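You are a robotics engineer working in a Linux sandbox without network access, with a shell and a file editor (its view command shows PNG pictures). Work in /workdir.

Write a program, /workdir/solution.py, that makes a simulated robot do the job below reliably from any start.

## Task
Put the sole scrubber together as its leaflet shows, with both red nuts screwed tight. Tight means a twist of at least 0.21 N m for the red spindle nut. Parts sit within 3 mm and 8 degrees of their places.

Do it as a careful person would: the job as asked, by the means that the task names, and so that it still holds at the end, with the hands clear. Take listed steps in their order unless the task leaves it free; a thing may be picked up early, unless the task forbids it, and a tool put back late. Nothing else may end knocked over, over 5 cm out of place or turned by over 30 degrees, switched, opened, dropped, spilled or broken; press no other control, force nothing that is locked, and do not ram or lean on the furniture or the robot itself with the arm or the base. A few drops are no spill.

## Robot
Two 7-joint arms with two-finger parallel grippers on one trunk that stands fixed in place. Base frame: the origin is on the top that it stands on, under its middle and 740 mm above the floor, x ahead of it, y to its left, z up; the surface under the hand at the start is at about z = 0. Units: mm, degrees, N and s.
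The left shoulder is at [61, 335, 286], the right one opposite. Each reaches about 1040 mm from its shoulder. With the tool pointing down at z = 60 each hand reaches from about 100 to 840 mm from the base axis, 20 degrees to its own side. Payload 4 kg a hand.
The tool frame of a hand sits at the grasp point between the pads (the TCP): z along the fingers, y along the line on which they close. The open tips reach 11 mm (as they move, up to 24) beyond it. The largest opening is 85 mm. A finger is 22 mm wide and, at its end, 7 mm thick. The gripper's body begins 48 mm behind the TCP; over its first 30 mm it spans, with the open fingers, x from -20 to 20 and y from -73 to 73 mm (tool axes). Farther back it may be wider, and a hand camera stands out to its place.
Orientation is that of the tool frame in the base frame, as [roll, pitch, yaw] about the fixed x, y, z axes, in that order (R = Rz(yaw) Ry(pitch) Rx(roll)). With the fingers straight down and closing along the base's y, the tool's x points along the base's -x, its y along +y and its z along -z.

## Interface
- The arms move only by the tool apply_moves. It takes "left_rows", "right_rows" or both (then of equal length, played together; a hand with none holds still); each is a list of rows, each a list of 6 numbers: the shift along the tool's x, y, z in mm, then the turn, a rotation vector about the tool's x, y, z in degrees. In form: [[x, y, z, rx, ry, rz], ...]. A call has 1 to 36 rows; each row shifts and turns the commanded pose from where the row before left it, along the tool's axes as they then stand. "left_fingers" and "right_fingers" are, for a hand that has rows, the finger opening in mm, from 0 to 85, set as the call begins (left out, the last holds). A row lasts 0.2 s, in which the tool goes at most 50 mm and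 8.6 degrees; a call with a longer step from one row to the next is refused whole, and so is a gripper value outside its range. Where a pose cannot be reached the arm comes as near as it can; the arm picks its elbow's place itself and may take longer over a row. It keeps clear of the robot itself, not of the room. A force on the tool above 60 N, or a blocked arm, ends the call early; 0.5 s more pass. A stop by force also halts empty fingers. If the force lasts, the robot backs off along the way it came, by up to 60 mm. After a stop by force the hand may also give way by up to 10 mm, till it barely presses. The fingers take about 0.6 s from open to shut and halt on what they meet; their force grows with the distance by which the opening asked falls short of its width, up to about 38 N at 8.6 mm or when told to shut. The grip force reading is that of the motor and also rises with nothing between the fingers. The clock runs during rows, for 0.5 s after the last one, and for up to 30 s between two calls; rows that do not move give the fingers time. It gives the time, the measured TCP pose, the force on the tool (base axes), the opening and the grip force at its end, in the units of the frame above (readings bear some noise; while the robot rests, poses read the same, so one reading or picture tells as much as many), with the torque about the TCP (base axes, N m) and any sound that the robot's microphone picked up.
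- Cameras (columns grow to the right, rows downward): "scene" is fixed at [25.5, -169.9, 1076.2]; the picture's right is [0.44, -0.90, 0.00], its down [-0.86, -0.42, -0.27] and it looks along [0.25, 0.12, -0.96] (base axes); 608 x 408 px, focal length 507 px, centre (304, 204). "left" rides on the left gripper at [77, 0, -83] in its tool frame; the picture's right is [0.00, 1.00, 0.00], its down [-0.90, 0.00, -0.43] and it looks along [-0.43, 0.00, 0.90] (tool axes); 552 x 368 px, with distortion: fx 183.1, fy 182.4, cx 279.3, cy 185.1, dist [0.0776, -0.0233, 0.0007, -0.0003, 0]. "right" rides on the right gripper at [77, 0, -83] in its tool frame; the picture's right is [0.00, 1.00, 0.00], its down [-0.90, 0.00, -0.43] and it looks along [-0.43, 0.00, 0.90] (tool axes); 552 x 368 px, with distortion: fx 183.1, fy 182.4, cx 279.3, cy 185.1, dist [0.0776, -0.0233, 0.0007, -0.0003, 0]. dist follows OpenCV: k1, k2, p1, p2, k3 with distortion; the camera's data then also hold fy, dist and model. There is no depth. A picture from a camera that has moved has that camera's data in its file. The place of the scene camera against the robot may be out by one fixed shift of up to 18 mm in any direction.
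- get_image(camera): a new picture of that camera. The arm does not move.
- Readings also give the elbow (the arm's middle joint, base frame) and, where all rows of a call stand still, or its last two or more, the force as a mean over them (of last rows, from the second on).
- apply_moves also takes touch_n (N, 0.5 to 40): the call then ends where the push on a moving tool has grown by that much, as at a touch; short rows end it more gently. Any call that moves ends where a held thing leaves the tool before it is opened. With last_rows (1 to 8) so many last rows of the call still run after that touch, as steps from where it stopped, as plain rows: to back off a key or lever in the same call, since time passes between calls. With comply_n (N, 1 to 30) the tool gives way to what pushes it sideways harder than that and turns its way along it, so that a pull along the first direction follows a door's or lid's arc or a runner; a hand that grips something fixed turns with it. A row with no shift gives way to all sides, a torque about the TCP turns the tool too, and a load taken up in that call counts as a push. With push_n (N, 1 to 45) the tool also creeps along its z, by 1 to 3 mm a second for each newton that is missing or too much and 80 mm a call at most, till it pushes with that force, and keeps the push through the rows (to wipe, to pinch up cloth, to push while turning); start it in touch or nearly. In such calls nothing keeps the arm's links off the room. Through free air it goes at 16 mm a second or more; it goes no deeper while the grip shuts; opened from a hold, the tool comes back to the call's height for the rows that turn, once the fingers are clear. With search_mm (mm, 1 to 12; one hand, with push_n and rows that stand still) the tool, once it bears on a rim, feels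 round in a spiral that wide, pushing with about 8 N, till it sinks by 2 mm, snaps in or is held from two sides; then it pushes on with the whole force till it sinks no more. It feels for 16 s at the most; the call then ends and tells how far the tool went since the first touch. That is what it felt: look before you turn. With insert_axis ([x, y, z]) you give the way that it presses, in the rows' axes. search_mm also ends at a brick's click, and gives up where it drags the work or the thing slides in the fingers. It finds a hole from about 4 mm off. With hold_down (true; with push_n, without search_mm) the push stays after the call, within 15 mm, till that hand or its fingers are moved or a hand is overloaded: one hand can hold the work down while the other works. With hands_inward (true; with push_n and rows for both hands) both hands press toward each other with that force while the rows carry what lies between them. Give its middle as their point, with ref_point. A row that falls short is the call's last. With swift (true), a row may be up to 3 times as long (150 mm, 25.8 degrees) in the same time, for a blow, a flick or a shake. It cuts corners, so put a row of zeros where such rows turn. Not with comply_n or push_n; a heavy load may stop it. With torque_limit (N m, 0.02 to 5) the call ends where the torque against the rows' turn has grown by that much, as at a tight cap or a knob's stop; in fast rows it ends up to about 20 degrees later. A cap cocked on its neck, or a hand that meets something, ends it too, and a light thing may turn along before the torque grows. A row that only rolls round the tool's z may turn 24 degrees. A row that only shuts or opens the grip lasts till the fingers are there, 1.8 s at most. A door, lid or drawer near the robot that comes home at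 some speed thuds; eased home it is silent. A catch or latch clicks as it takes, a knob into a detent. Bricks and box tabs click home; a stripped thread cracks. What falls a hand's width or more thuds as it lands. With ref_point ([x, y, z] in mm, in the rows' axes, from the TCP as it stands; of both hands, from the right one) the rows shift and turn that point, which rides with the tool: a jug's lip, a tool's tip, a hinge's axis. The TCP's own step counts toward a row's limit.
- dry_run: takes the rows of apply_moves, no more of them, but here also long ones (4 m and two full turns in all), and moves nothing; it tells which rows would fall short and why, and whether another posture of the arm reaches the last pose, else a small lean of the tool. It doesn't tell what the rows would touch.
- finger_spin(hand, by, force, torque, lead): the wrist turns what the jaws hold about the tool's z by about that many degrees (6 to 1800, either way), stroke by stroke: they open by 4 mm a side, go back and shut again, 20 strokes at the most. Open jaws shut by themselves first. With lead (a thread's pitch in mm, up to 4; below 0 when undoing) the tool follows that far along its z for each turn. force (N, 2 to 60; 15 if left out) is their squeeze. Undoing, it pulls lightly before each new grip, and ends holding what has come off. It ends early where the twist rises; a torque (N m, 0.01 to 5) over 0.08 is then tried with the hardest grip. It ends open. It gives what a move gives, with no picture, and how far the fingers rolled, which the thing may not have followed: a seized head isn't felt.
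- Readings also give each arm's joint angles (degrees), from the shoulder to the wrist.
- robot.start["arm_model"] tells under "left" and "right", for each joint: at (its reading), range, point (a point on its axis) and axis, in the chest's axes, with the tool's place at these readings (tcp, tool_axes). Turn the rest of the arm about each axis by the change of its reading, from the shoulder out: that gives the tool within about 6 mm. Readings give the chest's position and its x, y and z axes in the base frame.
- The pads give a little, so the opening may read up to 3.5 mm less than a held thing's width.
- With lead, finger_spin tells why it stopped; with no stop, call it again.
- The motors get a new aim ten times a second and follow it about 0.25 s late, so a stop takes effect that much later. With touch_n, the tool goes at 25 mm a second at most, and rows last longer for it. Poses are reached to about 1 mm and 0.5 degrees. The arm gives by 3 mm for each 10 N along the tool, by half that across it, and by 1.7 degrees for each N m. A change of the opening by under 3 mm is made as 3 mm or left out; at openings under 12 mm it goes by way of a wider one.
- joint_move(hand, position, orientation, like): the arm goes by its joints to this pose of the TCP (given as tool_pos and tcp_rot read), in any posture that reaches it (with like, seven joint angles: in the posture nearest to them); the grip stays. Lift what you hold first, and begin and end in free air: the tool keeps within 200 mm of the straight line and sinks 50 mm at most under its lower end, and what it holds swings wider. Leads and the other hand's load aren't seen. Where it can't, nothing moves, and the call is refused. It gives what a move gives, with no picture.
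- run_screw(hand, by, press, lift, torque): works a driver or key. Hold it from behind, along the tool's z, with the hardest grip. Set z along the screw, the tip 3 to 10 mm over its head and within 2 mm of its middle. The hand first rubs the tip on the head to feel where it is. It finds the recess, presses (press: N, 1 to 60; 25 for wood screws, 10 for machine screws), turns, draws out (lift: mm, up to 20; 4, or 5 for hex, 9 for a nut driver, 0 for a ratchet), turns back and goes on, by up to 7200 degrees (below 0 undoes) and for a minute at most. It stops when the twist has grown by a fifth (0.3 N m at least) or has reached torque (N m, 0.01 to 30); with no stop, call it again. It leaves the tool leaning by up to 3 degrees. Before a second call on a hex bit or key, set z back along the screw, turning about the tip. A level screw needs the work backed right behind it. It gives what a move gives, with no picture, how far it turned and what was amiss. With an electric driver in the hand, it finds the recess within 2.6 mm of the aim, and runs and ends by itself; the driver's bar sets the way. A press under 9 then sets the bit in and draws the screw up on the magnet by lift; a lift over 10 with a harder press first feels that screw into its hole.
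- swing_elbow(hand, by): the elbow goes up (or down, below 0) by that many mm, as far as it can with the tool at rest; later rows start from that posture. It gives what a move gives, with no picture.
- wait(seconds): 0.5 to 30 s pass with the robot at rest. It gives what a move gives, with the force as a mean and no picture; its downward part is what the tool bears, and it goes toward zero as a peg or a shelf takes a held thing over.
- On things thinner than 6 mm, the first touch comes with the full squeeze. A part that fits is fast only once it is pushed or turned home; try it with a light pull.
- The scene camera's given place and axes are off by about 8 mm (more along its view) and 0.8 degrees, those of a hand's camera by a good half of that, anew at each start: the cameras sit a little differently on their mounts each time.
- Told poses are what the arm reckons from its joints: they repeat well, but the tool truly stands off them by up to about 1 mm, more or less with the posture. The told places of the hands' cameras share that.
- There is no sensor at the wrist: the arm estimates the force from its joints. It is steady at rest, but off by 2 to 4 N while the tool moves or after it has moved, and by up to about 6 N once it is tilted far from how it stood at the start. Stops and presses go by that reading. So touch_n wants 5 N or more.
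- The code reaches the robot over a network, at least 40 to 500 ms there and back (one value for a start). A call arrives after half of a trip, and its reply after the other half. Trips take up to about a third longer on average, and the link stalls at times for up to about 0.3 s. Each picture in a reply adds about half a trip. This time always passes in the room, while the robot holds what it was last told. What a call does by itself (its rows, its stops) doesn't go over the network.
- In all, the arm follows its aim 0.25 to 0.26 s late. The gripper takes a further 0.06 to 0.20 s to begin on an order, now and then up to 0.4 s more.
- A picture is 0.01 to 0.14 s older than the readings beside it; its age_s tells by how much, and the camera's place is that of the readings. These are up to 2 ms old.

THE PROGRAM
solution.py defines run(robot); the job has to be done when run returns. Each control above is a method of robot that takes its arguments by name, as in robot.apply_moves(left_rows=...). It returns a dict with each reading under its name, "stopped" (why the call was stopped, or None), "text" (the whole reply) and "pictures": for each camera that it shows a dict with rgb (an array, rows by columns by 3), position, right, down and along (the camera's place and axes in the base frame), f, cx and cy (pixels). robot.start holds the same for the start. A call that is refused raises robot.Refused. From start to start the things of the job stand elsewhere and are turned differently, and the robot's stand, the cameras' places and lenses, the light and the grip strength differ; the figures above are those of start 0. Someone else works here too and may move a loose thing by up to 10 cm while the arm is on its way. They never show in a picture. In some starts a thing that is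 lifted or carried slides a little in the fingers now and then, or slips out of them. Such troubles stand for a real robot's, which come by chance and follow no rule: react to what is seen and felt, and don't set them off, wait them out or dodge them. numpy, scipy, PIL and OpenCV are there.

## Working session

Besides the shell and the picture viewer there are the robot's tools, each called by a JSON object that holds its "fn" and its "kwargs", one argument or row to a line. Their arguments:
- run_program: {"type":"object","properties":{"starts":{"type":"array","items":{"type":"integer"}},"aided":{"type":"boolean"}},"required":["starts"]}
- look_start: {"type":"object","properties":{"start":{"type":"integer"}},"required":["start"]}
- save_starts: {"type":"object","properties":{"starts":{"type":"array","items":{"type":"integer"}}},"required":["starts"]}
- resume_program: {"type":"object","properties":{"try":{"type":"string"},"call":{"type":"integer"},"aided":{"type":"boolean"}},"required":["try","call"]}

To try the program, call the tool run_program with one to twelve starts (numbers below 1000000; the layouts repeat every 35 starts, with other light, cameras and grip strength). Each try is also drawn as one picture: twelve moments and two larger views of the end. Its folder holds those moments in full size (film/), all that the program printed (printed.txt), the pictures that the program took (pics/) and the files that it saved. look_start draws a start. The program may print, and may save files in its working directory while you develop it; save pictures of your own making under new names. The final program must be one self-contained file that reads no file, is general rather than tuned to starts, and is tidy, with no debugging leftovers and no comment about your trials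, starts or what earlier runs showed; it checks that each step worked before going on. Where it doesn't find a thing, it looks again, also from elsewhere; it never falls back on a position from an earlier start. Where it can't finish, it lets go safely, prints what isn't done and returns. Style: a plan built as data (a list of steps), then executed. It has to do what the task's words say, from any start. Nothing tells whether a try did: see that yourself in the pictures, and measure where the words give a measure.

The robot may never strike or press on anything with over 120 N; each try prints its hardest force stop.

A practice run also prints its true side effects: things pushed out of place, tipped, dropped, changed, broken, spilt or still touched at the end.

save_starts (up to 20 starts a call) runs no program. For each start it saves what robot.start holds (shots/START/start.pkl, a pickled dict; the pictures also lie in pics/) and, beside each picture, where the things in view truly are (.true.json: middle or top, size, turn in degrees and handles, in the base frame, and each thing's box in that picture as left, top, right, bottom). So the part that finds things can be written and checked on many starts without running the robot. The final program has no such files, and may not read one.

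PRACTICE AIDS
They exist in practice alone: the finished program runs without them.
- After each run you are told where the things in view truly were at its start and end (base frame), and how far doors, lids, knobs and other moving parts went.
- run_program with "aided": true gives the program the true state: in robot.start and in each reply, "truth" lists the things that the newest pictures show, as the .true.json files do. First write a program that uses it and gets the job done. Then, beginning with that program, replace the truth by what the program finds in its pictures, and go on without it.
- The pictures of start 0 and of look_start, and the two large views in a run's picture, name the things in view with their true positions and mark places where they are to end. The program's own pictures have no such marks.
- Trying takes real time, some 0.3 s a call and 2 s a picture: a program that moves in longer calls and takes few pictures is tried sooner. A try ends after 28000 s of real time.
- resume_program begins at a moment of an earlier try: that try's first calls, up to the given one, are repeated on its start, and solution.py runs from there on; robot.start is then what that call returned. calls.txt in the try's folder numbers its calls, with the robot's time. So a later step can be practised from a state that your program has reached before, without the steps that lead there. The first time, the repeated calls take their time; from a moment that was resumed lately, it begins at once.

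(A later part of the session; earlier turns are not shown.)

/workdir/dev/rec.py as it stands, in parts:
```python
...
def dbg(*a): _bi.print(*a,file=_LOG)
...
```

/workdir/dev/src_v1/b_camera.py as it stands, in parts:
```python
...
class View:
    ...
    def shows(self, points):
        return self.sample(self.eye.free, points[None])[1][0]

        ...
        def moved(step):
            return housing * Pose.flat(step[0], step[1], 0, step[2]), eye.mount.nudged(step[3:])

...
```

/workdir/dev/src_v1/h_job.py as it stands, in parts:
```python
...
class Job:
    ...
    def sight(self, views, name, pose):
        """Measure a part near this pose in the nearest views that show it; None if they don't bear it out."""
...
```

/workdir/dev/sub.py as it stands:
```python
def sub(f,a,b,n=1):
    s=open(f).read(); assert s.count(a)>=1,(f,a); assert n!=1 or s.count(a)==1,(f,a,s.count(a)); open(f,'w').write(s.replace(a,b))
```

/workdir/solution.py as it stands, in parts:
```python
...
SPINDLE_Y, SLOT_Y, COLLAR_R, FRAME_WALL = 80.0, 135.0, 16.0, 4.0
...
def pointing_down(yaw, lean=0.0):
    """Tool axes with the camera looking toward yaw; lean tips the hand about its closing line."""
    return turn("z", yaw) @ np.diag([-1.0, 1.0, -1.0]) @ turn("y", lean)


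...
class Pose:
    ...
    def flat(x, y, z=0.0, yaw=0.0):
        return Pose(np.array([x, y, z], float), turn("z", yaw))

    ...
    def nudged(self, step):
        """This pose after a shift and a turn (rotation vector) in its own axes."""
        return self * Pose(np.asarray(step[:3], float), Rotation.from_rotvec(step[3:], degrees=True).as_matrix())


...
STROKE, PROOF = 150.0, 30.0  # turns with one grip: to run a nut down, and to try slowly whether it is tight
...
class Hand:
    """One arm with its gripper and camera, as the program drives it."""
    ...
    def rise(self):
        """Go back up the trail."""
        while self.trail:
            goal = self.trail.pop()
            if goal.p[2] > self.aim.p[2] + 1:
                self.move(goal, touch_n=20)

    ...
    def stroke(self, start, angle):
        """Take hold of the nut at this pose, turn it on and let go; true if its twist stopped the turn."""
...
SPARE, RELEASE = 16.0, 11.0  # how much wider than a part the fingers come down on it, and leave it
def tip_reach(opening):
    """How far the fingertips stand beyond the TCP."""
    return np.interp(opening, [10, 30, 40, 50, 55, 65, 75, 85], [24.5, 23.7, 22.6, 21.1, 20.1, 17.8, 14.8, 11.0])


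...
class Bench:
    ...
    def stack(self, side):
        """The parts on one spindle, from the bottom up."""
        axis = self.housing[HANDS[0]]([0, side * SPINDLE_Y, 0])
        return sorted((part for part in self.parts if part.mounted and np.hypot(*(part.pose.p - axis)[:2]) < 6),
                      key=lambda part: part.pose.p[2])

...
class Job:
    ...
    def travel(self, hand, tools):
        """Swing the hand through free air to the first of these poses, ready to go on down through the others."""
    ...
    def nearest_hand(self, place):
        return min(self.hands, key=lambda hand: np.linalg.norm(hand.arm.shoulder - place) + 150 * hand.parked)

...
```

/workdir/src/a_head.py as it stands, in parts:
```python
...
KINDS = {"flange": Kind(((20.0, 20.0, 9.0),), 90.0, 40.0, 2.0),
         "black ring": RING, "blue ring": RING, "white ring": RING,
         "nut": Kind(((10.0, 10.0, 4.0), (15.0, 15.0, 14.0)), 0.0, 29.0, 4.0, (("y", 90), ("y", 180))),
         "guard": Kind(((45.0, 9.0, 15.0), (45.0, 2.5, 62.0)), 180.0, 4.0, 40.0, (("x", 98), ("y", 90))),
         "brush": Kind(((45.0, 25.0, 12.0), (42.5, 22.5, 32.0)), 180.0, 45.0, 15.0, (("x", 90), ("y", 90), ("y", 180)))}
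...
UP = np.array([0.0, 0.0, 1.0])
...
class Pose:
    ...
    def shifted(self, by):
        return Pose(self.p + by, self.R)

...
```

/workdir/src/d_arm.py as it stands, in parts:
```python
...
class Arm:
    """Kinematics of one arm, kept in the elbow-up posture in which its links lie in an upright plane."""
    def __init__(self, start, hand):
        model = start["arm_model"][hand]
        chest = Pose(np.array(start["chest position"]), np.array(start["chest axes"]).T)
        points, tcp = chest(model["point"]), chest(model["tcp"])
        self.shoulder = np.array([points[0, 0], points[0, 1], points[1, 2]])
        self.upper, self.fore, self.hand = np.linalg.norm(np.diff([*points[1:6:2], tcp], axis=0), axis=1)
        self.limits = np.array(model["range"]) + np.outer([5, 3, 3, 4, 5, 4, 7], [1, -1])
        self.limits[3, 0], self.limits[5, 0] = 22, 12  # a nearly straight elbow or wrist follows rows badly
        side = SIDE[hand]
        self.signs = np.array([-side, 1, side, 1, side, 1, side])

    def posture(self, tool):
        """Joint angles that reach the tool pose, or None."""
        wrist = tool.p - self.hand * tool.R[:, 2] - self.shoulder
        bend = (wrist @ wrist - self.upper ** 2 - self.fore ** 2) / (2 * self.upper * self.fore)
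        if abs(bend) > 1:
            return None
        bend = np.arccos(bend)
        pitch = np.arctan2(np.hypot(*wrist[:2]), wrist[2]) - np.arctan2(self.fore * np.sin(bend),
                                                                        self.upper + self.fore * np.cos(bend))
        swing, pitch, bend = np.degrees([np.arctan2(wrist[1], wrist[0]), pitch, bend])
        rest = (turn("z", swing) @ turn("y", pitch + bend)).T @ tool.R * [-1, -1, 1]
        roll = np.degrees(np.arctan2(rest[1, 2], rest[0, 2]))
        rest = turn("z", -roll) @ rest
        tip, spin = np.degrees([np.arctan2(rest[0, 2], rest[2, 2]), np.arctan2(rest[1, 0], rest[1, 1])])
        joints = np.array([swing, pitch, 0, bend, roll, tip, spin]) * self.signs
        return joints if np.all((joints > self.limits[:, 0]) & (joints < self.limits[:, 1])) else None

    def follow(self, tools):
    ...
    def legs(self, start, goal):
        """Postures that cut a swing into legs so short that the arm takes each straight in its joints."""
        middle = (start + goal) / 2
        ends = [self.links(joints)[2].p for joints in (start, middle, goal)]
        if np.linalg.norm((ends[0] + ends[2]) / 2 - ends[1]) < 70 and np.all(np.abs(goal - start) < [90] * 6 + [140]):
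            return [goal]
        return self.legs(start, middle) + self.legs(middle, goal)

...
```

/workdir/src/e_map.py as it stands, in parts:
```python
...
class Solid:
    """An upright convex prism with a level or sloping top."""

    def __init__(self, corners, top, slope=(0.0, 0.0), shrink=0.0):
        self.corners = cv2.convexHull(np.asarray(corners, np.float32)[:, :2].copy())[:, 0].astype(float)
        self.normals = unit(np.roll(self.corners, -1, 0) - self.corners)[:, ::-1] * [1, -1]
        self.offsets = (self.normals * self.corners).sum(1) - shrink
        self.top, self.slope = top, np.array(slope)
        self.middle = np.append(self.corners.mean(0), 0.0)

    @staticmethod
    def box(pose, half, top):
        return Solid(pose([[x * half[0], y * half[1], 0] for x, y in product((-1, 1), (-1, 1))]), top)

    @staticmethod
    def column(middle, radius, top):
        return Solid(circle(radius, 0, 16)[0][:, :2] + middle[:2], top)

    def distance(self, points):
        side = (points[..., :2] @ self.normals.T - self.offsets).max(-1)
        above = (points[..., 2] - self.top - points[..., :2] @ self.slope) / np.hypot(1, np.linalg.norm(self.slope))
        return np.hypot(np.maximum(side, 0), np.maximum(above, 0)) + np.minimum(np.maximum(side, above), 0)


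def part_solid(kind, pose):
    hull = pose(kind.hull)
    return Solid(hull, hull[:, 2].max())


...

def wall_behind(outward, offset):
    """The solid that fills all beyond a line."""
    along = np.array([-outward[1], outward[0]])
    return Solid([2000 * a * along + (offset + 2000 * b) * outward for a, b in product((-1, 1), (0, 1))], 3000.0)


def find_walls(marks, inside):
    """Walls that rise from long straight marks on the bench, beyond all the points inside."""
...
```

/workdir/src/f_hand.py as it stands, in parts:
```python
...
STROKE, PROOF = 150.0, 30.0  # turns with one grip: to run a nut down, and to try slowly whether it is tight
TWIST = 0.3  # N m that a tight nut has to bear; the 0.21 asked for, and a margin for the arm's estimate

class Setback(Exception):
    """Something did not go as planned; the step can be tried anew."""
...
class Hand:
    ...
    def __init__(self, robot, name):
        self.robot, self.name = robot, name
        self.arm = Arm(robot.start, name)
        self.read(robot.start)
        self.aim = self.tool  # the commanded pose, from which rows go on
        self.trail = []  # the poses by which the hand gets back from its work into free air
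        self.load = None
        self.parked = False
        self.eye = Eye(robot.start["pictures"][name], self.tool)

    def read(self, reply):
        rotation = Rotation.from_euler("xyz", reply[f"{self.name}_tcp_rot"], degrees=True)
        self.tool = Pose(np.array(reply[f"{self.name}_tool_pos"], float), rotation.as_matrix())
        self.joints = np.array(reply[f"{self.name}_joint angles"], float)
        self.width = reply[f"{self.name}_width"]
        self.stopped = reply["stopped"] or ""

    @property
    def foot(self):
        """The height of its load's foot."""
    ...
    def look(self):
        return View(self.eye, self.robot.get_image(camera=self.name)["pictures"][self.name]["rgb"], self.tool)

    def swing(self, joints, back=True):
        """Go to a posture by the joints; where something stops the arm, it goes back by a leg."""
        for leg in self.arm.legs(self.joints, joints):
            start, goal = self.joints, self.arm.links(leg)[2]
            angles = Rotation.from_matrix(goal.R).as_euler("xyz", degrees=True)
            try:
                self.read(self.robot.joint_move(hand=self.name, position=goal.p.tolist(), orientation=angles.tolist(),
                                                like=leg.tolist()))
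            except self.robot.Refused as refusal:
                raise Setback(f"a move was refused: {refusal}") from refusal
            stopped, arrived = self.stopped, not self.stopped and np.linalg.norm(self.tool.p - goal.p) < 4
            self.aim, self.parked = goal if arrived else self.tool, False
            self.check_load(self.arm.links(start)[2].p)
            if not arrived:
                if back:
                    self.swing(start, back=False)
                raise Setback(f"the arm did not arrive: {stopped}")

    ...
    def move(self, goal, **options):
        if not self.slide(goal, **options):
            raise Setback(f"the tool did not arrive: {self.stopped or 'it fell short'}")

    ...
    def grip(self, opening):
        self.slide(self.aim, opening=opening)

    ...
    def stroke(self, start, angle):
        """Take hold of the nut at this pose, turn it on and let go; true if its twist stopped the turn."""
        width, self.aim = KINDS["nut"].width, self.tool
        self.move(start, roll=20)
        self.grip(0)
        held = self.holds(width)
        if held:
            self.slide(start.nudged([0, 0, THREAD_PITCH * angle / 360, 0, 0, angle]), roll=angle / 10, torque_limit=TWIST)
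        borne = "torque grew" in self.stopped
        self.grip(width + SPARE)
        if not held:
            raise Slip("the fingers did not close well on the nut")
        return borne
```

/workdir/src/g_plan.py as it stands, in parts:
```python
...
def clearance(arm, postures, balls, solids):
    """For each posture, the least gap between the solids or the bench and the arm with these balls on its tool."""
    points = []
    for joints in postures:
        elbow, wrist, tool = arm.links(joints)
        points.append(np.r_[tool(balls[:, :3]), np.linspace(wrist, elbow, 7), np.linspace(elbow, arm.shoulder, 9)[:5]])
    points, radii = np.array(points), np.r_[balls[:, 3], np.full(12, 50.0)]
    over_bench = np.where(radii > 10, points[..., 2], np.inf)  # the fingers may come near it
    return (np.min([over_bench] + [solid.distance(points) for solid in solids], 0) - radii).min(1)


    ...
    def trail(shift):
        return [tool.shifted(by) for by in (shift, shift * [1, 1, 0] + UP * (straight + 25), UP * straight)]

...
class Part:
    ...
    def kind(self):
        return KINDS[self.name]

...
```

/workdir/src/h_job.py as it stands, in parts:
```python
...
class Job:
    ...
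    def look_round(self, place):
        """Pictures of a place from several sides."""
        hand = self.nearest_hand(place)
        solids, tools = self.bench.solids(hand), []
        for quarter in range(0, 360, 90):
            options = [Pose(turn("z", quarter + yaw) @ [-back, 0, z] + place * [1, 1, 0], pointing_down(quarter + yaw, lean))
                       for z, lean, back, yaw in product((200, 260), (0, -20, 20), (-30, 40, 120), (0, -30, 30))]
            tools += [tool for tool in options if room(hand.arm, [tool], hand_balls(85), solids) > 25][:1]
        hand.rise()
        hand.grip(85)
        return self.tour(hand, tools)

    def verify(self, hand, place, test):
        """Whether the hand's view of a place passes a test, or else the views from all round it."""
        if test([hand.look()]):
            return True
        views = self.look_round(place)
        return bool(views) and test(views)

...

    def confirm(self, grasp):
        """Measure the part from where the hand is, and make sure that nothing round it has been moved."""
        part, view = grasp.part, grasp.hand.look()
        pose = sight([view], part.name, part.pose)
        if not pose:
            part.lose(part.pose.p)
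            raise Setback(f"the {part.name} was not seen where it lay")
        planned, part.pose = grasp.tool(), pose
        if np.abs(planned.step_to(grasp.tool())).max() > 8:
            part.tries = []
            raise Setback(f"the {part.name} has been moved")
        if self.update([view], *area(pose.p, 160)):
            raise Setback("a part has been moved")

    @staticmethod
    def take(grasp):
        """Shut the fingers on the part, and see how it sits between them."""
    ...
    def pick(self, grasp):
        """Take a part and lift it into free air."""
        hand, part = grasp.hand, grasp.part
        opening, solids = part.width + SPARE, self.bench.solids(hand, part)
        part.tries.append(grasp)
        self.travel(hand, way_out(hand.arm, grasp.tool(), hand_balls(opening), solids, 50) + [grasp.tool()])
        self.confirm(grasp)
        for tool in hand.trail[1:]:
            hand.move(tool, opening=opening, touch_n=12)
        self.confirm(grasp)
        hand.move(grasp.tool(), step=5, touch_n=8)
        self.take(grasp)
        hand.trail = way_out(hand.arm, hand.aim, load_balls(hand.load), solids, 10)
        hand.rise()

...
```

```bash
cd /workdir; cat > /tmp/e.py <<'E'
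exec(open('dev/sub.py').read())
# strokes
sub('src/f_hand.py','''        width, self.aim = KINDS["nut"].width, self.tool
''','''        width = KINDS["nut"].width
        self.aim = self.aim.shifted(UP * (self.tool.p - self.aim.p))  # the arm follows the thread down by itself
''')
sub('src/f_hand.py','TWIST = 0.3 ','TWIST = 0.33 ')
# walls
sub('src/e_map.py','''    """An upright convex prism with a level or sloping top."""

''','''    """An upright convex prism with a level or sloping top."""
    berth = 0.0  # the extra room that the arm's bulky joints are given

''')
sub('src/e_map.py','''def wall_behind(outward, offset):
    """The solid that fills all beyond a line."""
    along = np.array([-outward[1], outward[0]])
    return Solid([2000 * a * along + (offset + 2000 * b) * outward for a, b in product((-1, 1), (0, 1))], 3000.0)


''','')
sub('src/e_map.py','''def part_solid(''','''class Wall(Solid):
    """The solid that fills all beyond a line."""
    berth = 25.0

    def __init__(self, outward, offset):
        along = np.array([-outward[1], outward[0]])
        super().__init__([2000 * a * along + (offset + 2000 * b) * outward for a, b in product((-1, 1), (0, 1))], 3000.0)


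def part_solid(''')
sub('src/e_map.py','wall_behind(','Wall(',2)
sub('src/g_plan.py','''    return (np.min([over_bench] + [solid.distance(points) for solid in solids], 0) - radii).min(1)''',
'''    links = np.arange(len(radii)) >= len(balls)
    return (np.min([over_bench] + [solid.distance(points) - solid.berth * links for solid in solids], 0) - radii).min(1)''')
# shunned postures
sub('src/d_arm.py','''        self.signs = np.array([-side, 1, side, 1, side, 1, side])
''','''        self.signs = np.array([-side, 1, side, 1, side, 1, side])
        self.shunned = []  # postures near which the arm has met something
''')
sub('src/d_arm.py','''        return joints if np.all((joints > self.limits[:, 0]) & (joints < self.limits[:, 1])) else None
''','''        possible = np.all((joints > self.limits[:, 0]) & (joints < self.limits[:, 1]))
        return joints if possible and all(np.abs(joints - other).max() > 15 for other in self.shunned) else None
''')
sub('src/f_hand.py','''        self.arm = Arm(robot.start, name)
''','''        self.arm = Arm(robot.start, name)
        self.bound_for = None  # the posture of its last swing
''')
sub('src/f_hand.py','''        self.stopped = reply["stopped"] or ""
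''','''        self.stopped = reply["stopped"] or ""
        if "blocked" in self.stopped and self.bound_for is not None:
            self.arm.shunned.append(self.bound_for)
''')
sub('src/f_hand.py','''        for leg in self.arm.legs(self.joints, joints):
''','''        self.bound_for = joints
        for leg in self.arm.legs(self.joints, joints):
''')
# confirm
sub('src/h_job.py','''    def confirm(self, grasp):
        """Measure the part from where the hand is, and make sure that nothing round it has been moved."""
        part, view = grasp.part, grasp.hand.look()
        pose = sight([view], part.name, part.pose)
        if not pose:
''','''    def confirm(self, grasp, close):
        """Measure the part from where the hand is, and make sure that nothing round it has been moved."""
        part, view = grasp.part, grasp.hand.look()
        pose = sight([view], part.name, part.pose) if close or view.shows(part.pose(part.kind.hull)).all() else part.pose
        if not pose:
''')
sub('src/h_job.py','''            raise Setback("a part has been moved")

''','''            raise Setback("a part has been moved")
        return pose

''')
sub('src/h_job.py','''        self.confirm(grasp)
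        for tool in hand.trail[1:]:
            hand.move(tool, opening=opening, touch_n=12)
        self.confirm(grasp)
''','''        hand.grip(85)
        sightings = [part.pose, self.confirm(grasp, close=False)]
        for tool in hand.trail[1:]:
            hand.move(tool, opening=opening, touch_n=12)
        sightings.append(self.confirm(grasp, close=True))
        if not part.kind.round:  # nothing will centre it lengthwise, so go by the middle one of the sightings
            length = part.pose.R[:, 0]
            part.pose = part.pose.shifted(length * np.median([length @ (pose.p - part.pose.p) for pose in sightings]))
''')
E
python /tmp/e.py; ./mk.sh; grep -n "wall_behind" -r dev/*.py | head -3; cat runs/027_start48/printed.txt | tail -5
```

```text
Stopped, as the tool did not arrive: stopped in row 2 (right hand): the arm was blocked (upper arm on something outside); the commanded pose is now the measured one. Not done: [('mount', 'nut', 1), ('tighten', 'nut', 1)]
```

```bash
cd /workdir; cat dev/nutang.py dev/tq.py; python dev/nutang.py runs/027_start* 2>&1 | tail -30
```

```text
import sys,pickle,numpy as np,glob,re
for d in sys.argv[1:]:
    f=open(f'{d}/rec.pkl','rb'); n=0; first={}; out={}
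    while True:
        try: name,kw,r=pickle.load(f)
        except EOFError: break
        if isinstance(r,dict):
            for t in r.get('truth',[]):
                if 'nut' in t['name'] and 133<t['centre'][2]<143.5 and t['tilt']<5:
                    k=round(t['centre'][1]/40)
                    L=out.setdefault(k,[])
                    e=(t['centre'][2],t['yaw'])
                    if not L or abs(L[-1][1][1]-e[1])>1 : L.append((n,e,name))
            if name=='finger_spin': out.setdefault('spin',[]).append((n,[l for l in r['text'].split('\n') if 'rolled' in l or 'twist' in l][:1]))
        n+=1
    print(d)
    for k,L in out.items():
        if k!='spin':
            y0=[e[1] for n,e,nm in L if e[0]>=141.5][-1:]
            print('  ',[(n,e[0],(y0[0]-e[1])%360) for n,e,nm in L] if y0 else L)
    if '-v' in sys.argv or len(sys.argv)<4: print(out.get('spin'))
import sys,pickle,numpy as np
np.set_printoptions(precision=2,suppress=True,linewidth=220)
d=sys.argv[1]; a=int(sys.argv[2]); b=int(sys.argv[3]); h=sys.argv[4]
f=open(f'/workdir/runs/{d}/rec.pkl','rb'); n=0; line=''
while True:
    try: name,kw,r=pickle.load(f)
    except EOFError: break
    if a<=n<=b and isinstance(r,dict) and h+'_force' in r:
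        rows=kw.get(h+'_rows') or []
        y=[t['yaw'] for t in r.get('truth',[]) if 'nut' in t['name'] and t['centre'][2]>100 and abs(t['centre'][1]-r[h+'_tool_pos'][1])<20]
        if r[h+'_width']>35 and len(rows)>1: print(line); line=''
        if r[h+'_width']<35 or len(rows)==1:
            line+=f"#{n} z{r[h+'_tool_pos'][2]} w{r[h+'_width']} g{r[h+'_grasp_force']} Fz{r[h+'_force'][2]} T{r[h+'_ft_torque'][2]} y{y and int(y[0])} | "
    n+=1
print(line)
   [(548, 142.0, 210.0), (558, 142.0, 0.0), (562, 141.0, 151.0), (566, 141.0, 301.0), (576, 140.0, 92.0), (580, 140.0, 243.0), (584, 139.0, 33.0), (588, 139.0, 184.0), (592, 138.0, 336.0), (596, 138.0, 127.0), (600, 137.0, 278.0), (604, 137.0, 69.0), (608, 136.0, 219.0), (612, 136.0, 10.0), (616, 135.0, 159.0), (620, 135.0, 231.0), (624, 135.0, 234.0), (628, 135.0, 232.0), (633, 135.0, 230.0)]
runs/027_start11
   [(453, 142.0, 211.0), (463, 142.0, 0.0), (467, 141.0, 150.0), (471, 141.0, 298.0), (475, 141.0, 352.0), (479, 141.0, 8.0), (483, 140.0, 38.0), (487, 140.0, 49.0), (491, 140.0, 79.0), (495, 140.0, 229.0), (499, 139.0, 21.0), (503, 139.0, 172.0), (507, 138.0, 322.0), (511, 138.0, 113.0), (515, 137.0, 264.0), (519, 137.0, 54.0), (523, 136.0, 204.0), (527, 136.0, 354.0), (531, 135.0, 145.0), (535, 135.0, 232.0), (539, 135.0, 241.0), (543, 135.0, 239.0)]
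   [(571, 142.0, 210.0), (582, 142.0, 0.0), (586, 141.0, 151.0), (590, 141.0, 301.0), (594, 140.0, 91.0), (598, 140.0, 224.0), (602, 140.0, 254.0), (606, 140.0, 284.0), (610, 139.0, 314.0), (614, 139.0, 344.0), (618, 139.0, 134.0), (622, 138.0, 284.0), (626, 138.0, 74.0), (630, 137.0, 224.0), (634, 137.0, 14.0), (638, 136.0, 165.0), (642, 136.0, 315.0), (646, 136.0, 356.0), (650, 135.0, 26.0), (654, 135.0, 57.0), (658, 135.0, 88.0), (662, 135.0, 118.0), (666, 135.0, 230.0), (670, 135.0, 233.0), (674, 135.0, 235.0), (678, 135.0, 237.0), (682, 135.0, 243.0)]
runs/027_start14
   [(363, 142.0, 211.0), (373, 142.0, 0.0), (377, 141.0, 148.0), (381, 141.0, 298.0), (385, 140.0, 87.0), (389, 140.0, 237.0), (393, 139.0, 27.0), (397, 139.0, 176.0), (401, 138.0, 326.0), (405, 138.0, 116.0), (409, 137.0, 266.0), (413, 137.0, 56.0), (417, 136.0, 206.0), (421, 136.0, 355.0), (423, 136.0, 353.0), (431, 135.0, 143.0), (435, 135.0, 220.0), (439, 135.0, 225.0), (443, 135.0, 231.0), (447, 135.0, 234.0), (451, 135.0, 238.0)]
   [(475, 142.0, 210.0), (485, 142.0, 0.0), (489, 141.0, 151.0), (493, 141.0, 301.0), (497, 140.0, 91.0), (501, 140.0, 242.0), (503, 140.0, 233.0), (511, 139.0, 24.0), (515, 139.0, 175.0), (519, 138.0, 326.0), (523, 138.0, 118.0), (533, 137.0, 270.0), (537, 137.0, 61.0), (541, 136.0, 211.0), (545, 136.0, 1.0), (549, 135.0, 151.0), (559, 135.0, 235.0), (575, 135.0, 237.0)]
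runs/027_start17
   [(361, 142.0, 210.0), (374, 142.0, 0.0), (378, 141.0, 151.0), (382, 141.0, 301.0), (386, 140.0, 92.0), (390, 140.0, 243.0), (394, 139.0, 33.0), (398, 139.0, 185.0), (402, 138.0, 336.0), (406, 138.0, 127.0), (410, 137.0, 278.0), (414, 137.0, 68.0), (418, 136.0, 219.0), (422, 136.0, 10.0), (426, 135.0, 160.0), (430, 135.0, 232.0), (438, 135.0, 235.0), (442, 135.0, 233.0)]
   [(472, 142.0, 209.0), (482, 142.0, 0.0), (486, 141.0, 151.0), (490, 141.0, 302.0), (501, 140.0, 92.0), (505, 140.0, 242.0), (509, 139.0, 33.0), (513, 139.0, 183.0), (517, 138.0, 333.0), (521, 138.0, 123.0), (525, 137.0, 273.0), (529, 137.0, 63.0), (533, 136.0, 213.0), (537, 136.0, 3.0), (541, 135.0, 152.0), (545, 135.0, 231.0), (549, 135.0, 233.0), (553, 135.0, 238.0), (557, 135.0, 241.0)]
runs/027_start18
   [(457, 142.0, 210.0), (467, 142.0, 0.0), (471, 141.0, 149.0), (475, 141.0, 299.0), (485, 140.0, 89.0), (489, 140.0, 239.0), (493, 139.0, 28.0), (497, 139.0, 178.0), (501, 138.0, 329.0), (505, 138.0, 118.0), (509, 137.0, 267.0), (519, 137.0, 58.0), (523, 136.0, 207.0), (527, 136.0, 357.0), (537, 135.0, 148.0), (541, 135.0, 233.0), (545, 135.0, 236.0), (553, 135.0, 238.0)]
   [(609, 142.0, 209.0), (619, 142.0, 0.0), (623, 141.0, 150.0), (627, 141.0, 300.0), (631, 140.0, 90.0), (635, 140.0, 240.0), (639, 139.0, 31.0), (643, 139.0, 181.0), (647, 138.0, 332.0), (651, 138.0, 122.0), (655, 137.0, 273.0), (659, 137.0, 64.0), (663, 136.0, 215.0), (667, 136.0, 6.0), (671, 135.0, 157.0), (675, 135.0, 236.0), (691, 135.0, 239.0)]
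runs/027_start2
   [(406, 142.0, 209.0), (416, 142.0, 0.0), (420, 141.0, 150.0), (424, 141.0, 300.0), (428, 140.0, 90.0), (432, 140.0, 240.0), (436, 139.0, 30.0), (440, 139.0, 180.0), (444, 138.0, 330.0), (448, 138.0, 120.0), (452, 137.0, 187.0), (456, 137.0, 217.0), (460, 137.0, 246.0), (464, 137.0, 276.0), (468, 137.0, 305.0), (472, 136.0, 94.0), (476, 136.0, 242.0), (480, 135.0, 31.0), (484, 135.0, 180.0), (488, 135.0, 221.0), (492, 135.0, 233.0), (496, 135.0, 236.0), (500, 135.0, 238.0)]
   [(525, 142.0, 209.0), (535, 142.0, 0.0), (539, 141.0, 150.0), (543, 141.0, 300.0), (547, 140.0, 90.0), (551, 140.0, 240.0), (555, 139.0, 30.0), (559, 139.0, 180.0), (563, 138.0, 330.0), (567, 138.0, 120.0), (571, 137.0, 270.0), (575, 137.0, 60.0), (579, 136.0, 209.0), (589, 136.0, 0.0), (593, 135.0, 150.0), (597, 135.0, 222.0), (605, 135.0, 226.0), (609, 135.0, 235.0), (613, 135.0, 238.0)]
runs/027_start3
   [(426, 142.0, 210.0), (436, 142.0, 0.0), (440, 141.0, 150.0), (444, 141.0, 300.0), (448, 140.0, 90.0), (452, 140.0, 113.0), (456, 140.0, 142.0), (460, 140.0, 172.0), (464, 140.0, 202.0), (468, 140.0, 231.0), (472, 139.0, 20.0), (476, 139.0, 169.0), (480, 138.0, 318.0), (484, 138.0, 37.0), (488, 138.0, 66.0), (492, 138.0, 96.0), (496, 138.0, 126.0), (500, 137.0, 156.0), (504, 137.0, 306.0), (508, 136.0, 96.0), (512, 136.0, 247.0), (516, 135.0, 37.0), (520, 135.0, 188.0), (524, 135.0, 232.0)]
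   [(559, 142.0, 209.0), (569, 142.0, 0.0), (573, 141.0, 150.0), (577, 141.0, 300.0), (581, 140.0, 92.0), (585, 140.0, 243.0), (589, 139.0, 33.0), (599, 139.0, 185.0), (603, 138.0, 335.0), (607, 138.0, 125.0), (611, 137.0, 275.0), (621, 137.0, 66.0), (625, 136.0, 216.0), (629, 136.0, 6.0), (633, 135.0, 156.0), (637, 135.0, 239.0), (653, 135.0, 241.0)]
runs/027_start4
   [(385, 142.0, 210.0), (395, 142.0, 0.0), (399, 141.0, 151.0), (403, 141.0, 300.0), (407, 140.0, 90.0), (418, 140.0, 240.0), (422, 139.0, 30.0), (426, 139.0, 181.0), (430, 138.0, 330.0), (434, 138.0, 120.0), (445, 137.0, 270.0), (449, 137.0, 60.0), (453, 136.0, 210.0), (457, 136.0, 1.0), (461, 135.0, 151.0), (465, 135.0, 237.0), (473, 135.0, 241.0)]
   [(505, 142.0, 210.0), (515, 142.0, 0.0), (519, 141.0, 149.0), (523, 141.0, 299.0), (527, 140.0, 88.0), (531, 140.0, 238.0), (535, 139.0, 27.0), (539, 139.0, 178.0), (543, 138.0, 327.0), (547, 138.0, 117.0), (551, 137.0, 267.0), (555, 137.0, 57.0), (559, 136.0, 207.0), (563, 136.0, 357.0), (567, 135.0, 147.0), (571, 135.0, 239.0), (579, 135.0, 237.0), (583, 135.0, 241.0), (587, 135.0, 239.0)]
runs/027_start48
   [(451, 142.0, 210.0), (461, 142.0, 0.0), (465, 141.0, 150.0), (469, 141.0, 300.0), (473, 140.0, 90.0), (477, 140.0, 240.0), (481, 139.0, 30.0), (485, 139.0, 180.0), (489, 138.0, 330.0), (493, 138.0, 120.0), (497, 137.0, 270.0), (501, 137.0, 60.0), (505, 136.0, 210.0), (509, 136.0, 0.0), (513, 135.0, 149.0), (517, 135.0, 228.0), (529, 135.0, 231.0)]
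runs/027_start5
   [(375, 142.0, 209.0), (385, 142.0, 0.0), (389, 141.0, 151.0), (393, 141.0, 301.0), (397, 140.0, 91.0), (401, 140.0, 241.0), (405, 139.0, 32.0), (409, 139.0, 182.0), (420, 138.0, 334.0), (424, 138.0, 124.0), (428, 137.0, 274.0), (432, 137.0, 65.0), (436, 136.0, 216.0), (440, 136.0, 6.0), (444, 135.0, 157.0), (454, 135.0, 237.0)]
   [(490, 142.0, 209.0), (500, 142.0, 0.0), (504, 141.0, 150.0), (508, 141.0, 301.0), (512, 140.0, 91.0), (516, 140.0, 241.0), (520, 139.0, 32.0), (524, 139.0, 183.0), (528, 138.0, 334.0), (532, 138.0, 126.0), (534, 138.0, 121.0), (542, 137.0, 272.0), (546, 137.0, 62.0), (550, 136.0, 213.0), (554, 136.0, 4.0), (558, 135.0, 156.0), (562, 135.0, 233.0), (566, 135.0, 231.0), (574, 135.0, 234.0), (578, 135.0, 232.0)]
runs/027_start7
   [(363, 142.0, 209.0), (373, 142.0, 0.0), (377, 141.0, 151.0), (381, 141.0, 302.0), (385, 140.0, 93.0), (389, 140.0, 244.0), (393, 139.0, 34.0), (397, 139.0, 185.0), (401, 138.0, 336.0), (405, 138.0, 128.0), (409, 137.0, 280.0), (420, 137.0, 70.0), (424, 136.0, 221.0), (428, 136.0, 11.0), (432, 135.0, 161.0), (436, 135.0, 224.0), (440, 135.0, 228.0), (444, 135.0, 238.0)]
   [(472, 142.0, 210.0), (482, 142.0, 0.0), (486, 141.0, 151.0), (490, 141.0, 302.0), (494, 140.0, 91.0), (498, 140.0, 242.0), (509, 139.0, 32.0), (513, 139.0, 183.0), (517, 138.0, 333.0), (521, 138.0, 122.0), (525, 137.0, 273.0), (529, 137.0, 63.0), (533, 136.0, 213.0), (537, 136.0, 3.0), (541, 135.0, 153.0), (545, 135.0, 238.0), (561, 135.0, 240.0), (565, 135.0, 242.0)]
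```

```bash
cd /workdir; python dev/tq.py 027_start48 510 534 right | cut -c1-250; python dev/tq.py 027_start5 556 582 right | cut -c1-250;  python dev/tq.py 027_start5 556 582 left | cut -c1-250; cat dev/x_nut.py
```

```text
#510 z154.4 w45.2 g0.0 Fz-1.6 T-0.17 y23 | 
#512 z154.2 w30.0 g21.0 Fz-0.3 T0.09 y23 | #513 z152.9 w30.0 g20.5 Fz-0.5 T0.01 y-126 | #514 z153.1 w44.9 g0.1 Fz-1.1 T-0.14 y-126 | 
#516 z155.4 w30.0 g20.8 Fz0.1 T-0.06 y-126 | #517 z154.3 w28.9 g20.5 Fz0.4 T-0.21 y155 | #518 z154.2 w45.2 g0.0 Fz0.1 T-0.05 y156 | 
#520 z154.7 w29.2 g20.9 Fz-0.1 T-0.03 y156 | #521 z154.7 w28.9 g20.7 Fz-0.9 T-0.37 y155 | #522 z154.6 w45.2 g0.0 Fz-0.7 T-0.2 y155 | #523 z154.6 w45.2 g0.0 Fz-0.6 T-0.17 y155 | #524 z154.5 w29.2 g20.5 Fz-0.6 T-0.12 y155 | #525 z154.5 w28.9 g20.6 Fz-0

#557 z154.0 w29.5 g31.2 Fz-0.6 T0.04 y21 | #558 z153.7 w29.2 g31.9 Fz-0.5 T-0.08 y-130 | #559 z153.8 w45.4 g0.1 Fz-0.6 T-0.1 y-130 | 
#561 z153.8 w29.2 g32.1 Fz0.7 T-0.01 y-130 | #562 z153.5 w28.8 g31.4 Fz-1.3 T-0.24 y153 | #563 z153.5 w45.4 g0.0 Fz-1.3 T0.06 y153 | 
#565 z154.8 w29.9 g31.8 Fz-0.3 T-0.16 y153 | #566 z154.6 w29.5 g32.1 Fz1.2 T-0.21 y155 | #567 z154.6 w44.6 g0.1 Fz0.7 T-0.01 y155 | #568 z154.4 w44.6 g0.0 Fz0.3 T-0.06 y155 | #569 z154.6 w29.9 g32.1 Fz1.4 T-0.04 y155 | #570 z154.6 w28.8 g32.0 Fz-0.8 

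#556 z1026.7 w14.8 g0.1 Fz-5.7 T0.22 y[] | #557 z1026.5 w14.8 g0.0 Fz-5.6 T0.21 y[] | #558 z1026.5 w14.8 g0.0 Fz-5.3 T0.31 y[] | #559 z1026.5 w14.8 g0.1 Fz-5.3 T0.3 y[] | #560 z1026.7 w14.8 g0.0 Fz-5.2 T0.31 y[] | #561 z1026.5 w14.8 g0.1 Fz-5.2 T0.31
def _ny(h): return [t['yaw'] for t in REC.truth if 'nut' in t['name'] and np.hypot(*(h.tool.p-t['centre'])[:2])<9]
def _stroke(h,tool,by,roll,limit):
    h.aim=h.tool
    h.move(tool.nudged([0,0,0,0,0,-by/2]),roll=20)
    h.grip(0); t0=h.torque; a=h.tool; y0=_ny(h)
    h.slide(tool.nudged([0,0,THREAD_PITCH*by/360,0,0,by/2]),roll=roll,torque_limit=limit)
    st=h.stopped; t1=h.torque; went=a.step_to(h.tool)[5]; z=h.tool.p[2]
    h.grip(45)
    dbg(f'by {by} lim {limit} went {went:.0f} nut {(y0[0]-_ny(h)[0])%360:.0f} T {t0} {t1} {h.torque} z {z} {h.tool.p[2]} q3 {h.joints[2]}',st[:60])
    return bool(st),went
def _tighten(self,name,side):
    *stack, nut = self.bench.stack(side)
    hand = self.nearest_hand(nut.pose.p)
    axis = self.bench.seat(hand, name, side).p
    x, y, _ = axis - hand.arm.shoulder
    tool = Pose(np.append(axis[:2], 131+tip_reach(29)), pointing_down(np.degrees(np.arctan2(y, x)) + 180))
    self.travel(hand, [tool.shifted(UP * 50), tool])
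    hand.grip(nut.width + SPARE)
    hand.move(tool, step=5, touch_n=8)
    total=0
    for k in range(12): total+=_stroke(hand,tool,30,3,0.28)[1]
    while total<2200: total+=_stroke(hand,tool,150,15,0.28)[1]
    for k in range(12): _stroke(hand,tool,30,3,0.28)
    hand.trail = [hand.aim.shifted(UP * 55)]
    hand.rise()
Job.tighten=_tighten
```

```bash
cd /workdir; cat > dev/x_nut2.py <<'E'
def _tighten(self,name,side):
    global TWIST
    *_, below, nut = self.bench.stack(side)
    hand, top = self.nearest_hand(nut.pose.p), below.pose.p[2] + below.kind.height
    hand.bound_for=None
    home = self.bench.housing[hand.name] * Pose.flat(0, side * SPINDLE_Y, top)
    x, y, _ = home.p - hand.arm.shoulder
    tool = Pose(home([0, 0, 3 + tip_reach(nut.width)]), pointing_down(np.degrees(np.arctan2(y, x)) + 180))
    start = tool.nudged([0, 0, 0, 0, 0, -STROKE / 2])
    self.travel(hand, [tool.shifted(UP * 55), tool])
    hand.grip(nut.width + SPARE)
    hand.move(tool, step=5, touch_n=8)
    TWIST=0.4
    for k in range(14): hand.stroke(start,STROKE)
    for TWIST in (0.2,0.25,0.3,0.35,0.4,0.5,0.7):
        dbg('TWIST',TWIST)
        for k in range(6): hand.stroke(start,PROOF)
    hand.rise()
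Job.tighten=_tighten
Arm.shunned=[]
Hand.bound_for=None
E
cat src/[a-h]_*.py dev/hooks.py dev/rec.py dev/x_nut2.py > solution.py; echo '["027_start48/jobs/454.pkl"]' > dev/resume.json; echo 1 > dev/resume_steps.json; for s in 3 5 48 1 2 4 7 10 11 14 17 18; do python dev/calls.py 027_start$s 60 140 | grep "fingers': 0.0" | head -1 | sed -E "s/.* (w [0-9.]+ g [0-9.]+).*/$s \1/"; done
```

```text
3 w 39.9 g 25.6
5 w 39.6 g 31.8
48 w 39.3 g 20.5
1 w 39.1 g 28.4
2 w 39.9 g 35.3
4 w 0.0 g 30.3
7 w 40.0 g 29.0
10 w 39.5 g 38.4
11 w 39.2 g 43.7
14 w 40.0 g 30.1
17 w 39.5 g 36.2
18 w 39.9 g 28.4
```

{"fn": "resume_program", "kwargs": {
  "try": "027_start48",
  "call": 454,
  "aided": true
}}

```text
start 48: the program ran to its end; ended at 1415 s after 229 calls; force stops 0; side effects: none; picture: runs/028_start48/film.png
truly, at the start (base frame, mm): black brush ring middle [350.0, 289.0, 9.0], turned 81.0 degrees; blue brush ring middle [565.0, 309.0, 9.0], turned 158.0 degrees; white brush ring middle [400.0, 395.0, 9.0], turned 102.0 degrees; flange middle [293.0, 363.0, 5.0], turned -27.0 degrees; flange middle [273.0, 266.0, 5.0], turned 90.0 degrees; splash guard middle [449.0, 259.0, 31.0], turned 6.0 degrees; black brush ring middle [452.0, -183.0, 9.0], turned -108.0 degrees; blue brush ring middle [461.0, -336.0, 9.0], turned 68.0 degrees; white brush ring middle [278.0, -236.0, 9.0], turned -40.0 degrees; flange middle [372.0, -205.0, 5.0], turned -166.0 degrees; flange middle [218.0, -123.0, 5.0], turned 168.0 degrees; splash guard middle [235.0, -6.0, 31.0], turned 116.0 degrees; flat sole brush middle [258.0, 145.0, 16.0], turned 68.0 degrees; red spindle nut middle [159.0, 331.0, 7.0], turned 143.0 degrees; red spindle nut middle [195.0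, -217.0, 7.0], turned -123.0 degrees; scrubber leaflet middle [626.0, -15.0, 133.0], turned -90.0 degrees
truly, at the end (base frame, mm): black brush ring middle [428.0, 110.0, 74.0], turned 90.0 degrees; blue brush ring middle [428.0, 110.0, 92.0], turned -180.0 degrees; white brush ring middle [428.0, 110.0, 110.0], turned 178.0 degrees; flange middle [428.0, -50.0, 123.0], turned -92.0 degrees; flange middle [428.0, -50.0, 60.0], turned 89.0 degrees; splash guard middle [428.0, 165.0, 81.0], turned -90.0 degrees; black brush ring middle [428.0, -50.0, 74.0], turned -90.0 degrees; blue brush ring middle [428.0, -50.0, 92.0], turned 90.0 degrees; white brush ring middle [428.0, -50.0, 110.0], turned 0.0 degrees; flange middle [428.0, 110.0, 61.0], turned -179.0 degrees; flange middle [428.0, 110.0, 124.0], turned -90.0 degrees; splash guard middle [428.0, -105.0, 81.0], turned 90.0 degrees; flat sole brush middle [428.0, 29.0, 66.0], turned -90.0 degrees; red spindle nut middle [428.0, -50.0, 135.0], turned 144.0 degrees; red spindle nut middle [194.0, -180.0, 7.0], turned -11.0 degrees; scrubber leaflet middle [626.0, -15.0, 133.0], turned -90.0 degrees
```

```bash
cd /workdir; cat runs/028_start48/log.txt | cut -c1-100
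```

```text
resumed at step 15
  stroke 150.0 False z 154.2 q3 48.0 [(142.0, 23.0)]
  stroke 150.0 False z 154.0 q3 48.3 [(141.0, -127.0)]
  stroke 150.0 False z 153.9 q3 47.9 [(141.0, 83.0)]
  stroke 150.0 False z 153.7 q3 48.1 [(140.0, -66.0)]
  stroke 150.0 False z 153.3 q3 48.0 [(140.0, 144.0)]
  stroke 150.0 False z 154.1 q3 48.2 [(139.0, -6.0)]
  stroke 150.0 False z 153.3 q3 47.9 [(139.0, -156.0)]
  stroke 150.0 False z 154.4 q3 48.1 [(138.0, 55.0)]
  stroke 150.0 False z 153.7 q3 47.9 [(138.0, -95.0)]
  stroke 150.0 False z 153.0 q3 47.9 [(137.0, 116.0)]
  stroke 150.0 False z 153.7 q3 47.9 [(137.0, -33.0)]
  stroke 150.0 False z 153.2 q3 47.9 [(136.0, 178.0)]
  stroke 150.0 False z 153.6 q3 48.3 [(136.0, 29.0)]
  stroke 150.0 False z 153.8 q3 48.3 [(135.0, -116.0)]
TWIST 0.2
  stroke 30.0 True z 153.9 q3 -59.9 [(135.0, -140.0)]
  stroke 30.0 False z 154.8 q3 -57.9 [(135.0, -170.0)]
  stroke 30.0 True z 155.4 q3 -64.8 [(135.0, -179.0)]
  stroke 30.0 True z 154.6 q3 -64.7 [(135.0, 179.0)]
  stroke 30.0 True z 154.7 q3 -60.8 [(135.0, 163.0)]
  stroke 30.0 True z 155.1 q3 -65.5 [(135.0, 158.0)]
TWIST 0.25
  stroke 30.0 True z 155.2 q3 -65.6 [(135.0, 156.0)]
  stroke 30.0 True z 155.0 q3 -64.3 [(135.0, 153.0)]
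  stroke 30.0 True z 154.9 q3 -63.7 [(135.0, 153.0)]
  stroke 30.0 True z 155.4 q3 -63.9 [(135.0, 153.0)]
  stroke 30.0 True z 154.1 q3 -63.5 [(135.0, 153.0)]
  stroke 30.0 True z 155.2 q3 -62.8 [(135.0, 152.0)]
TWIST 0.3
  stroke 30.0 True z 155.0 q3 -62.1 [(135.0, 152.0)]
  stroke 30.0 False z 154.8 q3 -56.6 [(135.0, 152.0)]
  stroke 30.0 False z 154.4 q3 -57.9 [(135.0, 151.0)]
  stroke 30.0 True z 155.1 q3 -65.5 [(135.0, 151.0)]
  stroke 30.0 True z 154.4 q3 -64.6 [(135.0, 151.0)]
  stroke 30.0 True z 154.8 q3 -64.4 [(135.0, 151.0)]
TWIST 0.35
  stroke 30.0 True z 154.8 q3 -63.4 [(135.0, 151.0)]
  stroke 30.0 True z 154.8 q3 -62.7 [(135.0, 151.0)]
  stroke 30.0 True z 154.9 q3 -61.8 [(135.0, 151.0)]
  stroke 30.0 True z 154.4 q3 -62.1 [(135.0, 151.0)]
  stroke 30.0 True z 154.5 q3 -61.2 [(135.0, 151.0)]
  stroke 30.0 False z 154.6 q3 -55.8 [(135.0, 150.0)]
TWIST 0.4
  stroke 30.0 True z 155.0 q3 -62.4 [(135.0, 150.0)]
  stroke 30.0 True z 155.0 q3 -61.4 [(135.0, 150.0)]
  stroke 30.0 True z 155.1 q3 -61.2 [(135.0, 150.0)]
  stroke 30.0 True z 154.9 q3 -59.7 [(135.0, 150.0)]
  stroke 30.0 False z 154.7 q3 -55.3 [(135.0, 149.0)]
  stroke 30.0 False z 155.0 q3 -56.7 [(135.0, 149.0)]
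TWIST 0.5
  stroke 30.0 False z 154.7 q3 -59.0 [(135.0, 148.0)]
  stroke 30.0 False z 154.6 q3 -60.5 [(135.0, 148.0)]
  stroke 30.0 True z 154.5 q3 -66.3 [(135.0, 148.0)]
  stroke 30.0 False z 154.3 q3 -61.5 [(135.0, 147.0)]
  stroke 30.0 False z 154.9 q3 -63.5 [(135.0, 147.0)]
  stroke 30.0 False z 154.8 q3 -65.2 [(135.0, 146.0)]
TWIST 0.7
  stroke 30.0 False z 155.0 q3 -67.1 [(135.0, 146.0)]
  stroke 30.0 False z 154.7 q3 -68.6 [(135.0, 145.0)]
  stroke 30.0 False z 154.5 q3 -70.4 [(135.0, 145.0)]
  stroke 30.0 False z 155.0 q3 -73.8 [(135.0, 145.0)]
  stroke 30.0 False z 154.2 q3 -77.1 [(135.0, 144.0)]
  stroke 30.0 False z 155.8 q3 -80.5 [(135.0, 144.0)]
```

```bash
cd /workdir; grep -l "turns too hard" runs/*/log.txt; grep -h -B1 -A1 "turns too hard" runs/*/log.txt | cut -c1-200 | head -30; grep -l "twist at the wrist rose" runs/*/log.txt | tr '\n' ' '; ls runs/02[2-6]*
```

```text
runs/010_start0/log.txt
runs/020_start14/log.txt
runs/021_start15/log.txt
runs/021_start3/log.txt
runs/021_start6/log.txt
   truth [('red spindle nut', [428.0, -100.0, 135.0], -30.0, 0)]
spin 1.0 it turns too hard, or the strokes slip, at about 0.43 N m clock: 493.3|right_tool_pos: [428.8, -100.3, 151.0]|right_tcp_rot: [-180.0, 0.0, -20.3]|right_force: [1.2, 0.3, -2.3]|right_mean forc
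shot spin 0.7s
   truth [('red spindle nut', [428.0, -100.0, 135.0], -126.0, 0)]
spin 1.5 it turns too hard, or the strokes slip, at about 1.10 N m clock: 531.7|right_tool_pos: [428.7, -100.4, 151.9]|right_tcp_rot: [-180.0, 0.4, -25.0]|right_force: [1.0, 0.8, -2.2]|right_mean forc
shot spin 0.6s
--
  spin False [428.8  60.2 157.8] 1346.5
#453 t=1400.8 finger_spin STOP it turns too hard, or the strokes slip, at about 0.37 N m []
  spin False [428.3  60.2 156. ] 1400.8
--
  spin False [427.5  60.1 155.9] 1325.7
#409 t=1383.5 finger_spin STOP it turns too hard, or the strokes slip, at about 0.38 N m []
  spin False [427.3  60.3 156.2] 1383.5
--
  spin True [427.6  60.5 156.1] 1412.9
#411 t=1489.1 finger_spin STOP it turns too hard, or the strokes slip, at about 0.34 N m []
  spin False [427.7  59.5 156.7] 1489.1
--
  spin False [429.3  59.5 165.5] 1586.5
#450 t=1609.8 finger_spin STOP it turns too hard, or the strokes slip, at about 0.04 N m []
  spin False [429.9  58.3 166.5] 1609.8
--
  spin True [427.9  60.2 156.5] 1540.3
#436 t=1588.8 finger_spin STOP it turns too hard, or the strokes slip, at about 0.37 N m []
  spin False [427.7  60.4 156.4] 1588.8
runs/010_start0/log.txt runs/014_start0/log.txt runs/014_start19/log.txt runs/020_start11/log.txt runs/020_start14/log.txt runs/020_start4/log.txt runs/020_start8/log.txt runs/021_start0/log.txt runs/021_start12/log.txt runs/021_start15/log.txt runs/021_start16/log.txt runs/021_start3/log.txt runs/021_start39/log.txt runs/021_start48/log.txt runs/021_start49/log.txt runs/021_start6/log.txt runs/021_start8/log.txt runs/021_start9/log.txt runs/022_start3:
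calls.txt
film
film.png
jobs
log.txt
pics
printed.txt
rec.pkl
solution.py

runs/023_start3:
calls.txt
film
film.png
jobs
log.txt
pics
printed.txt
rec.pkl
solution.py

runs/024_start9:
calls.txt
film
film.png
jobs
log.txt
pics
printed.txt
rec.pkl
solution.py

runs/025_start48:
calls.txt
film
film.png
jobs
log.txt
pics
printed.txt
rec.pkl
solution.py

runs/026_start48:
calls.txt
film
film.png
jobs
log.txt
pics
printed.txt
rec.pkl
solution.py
```

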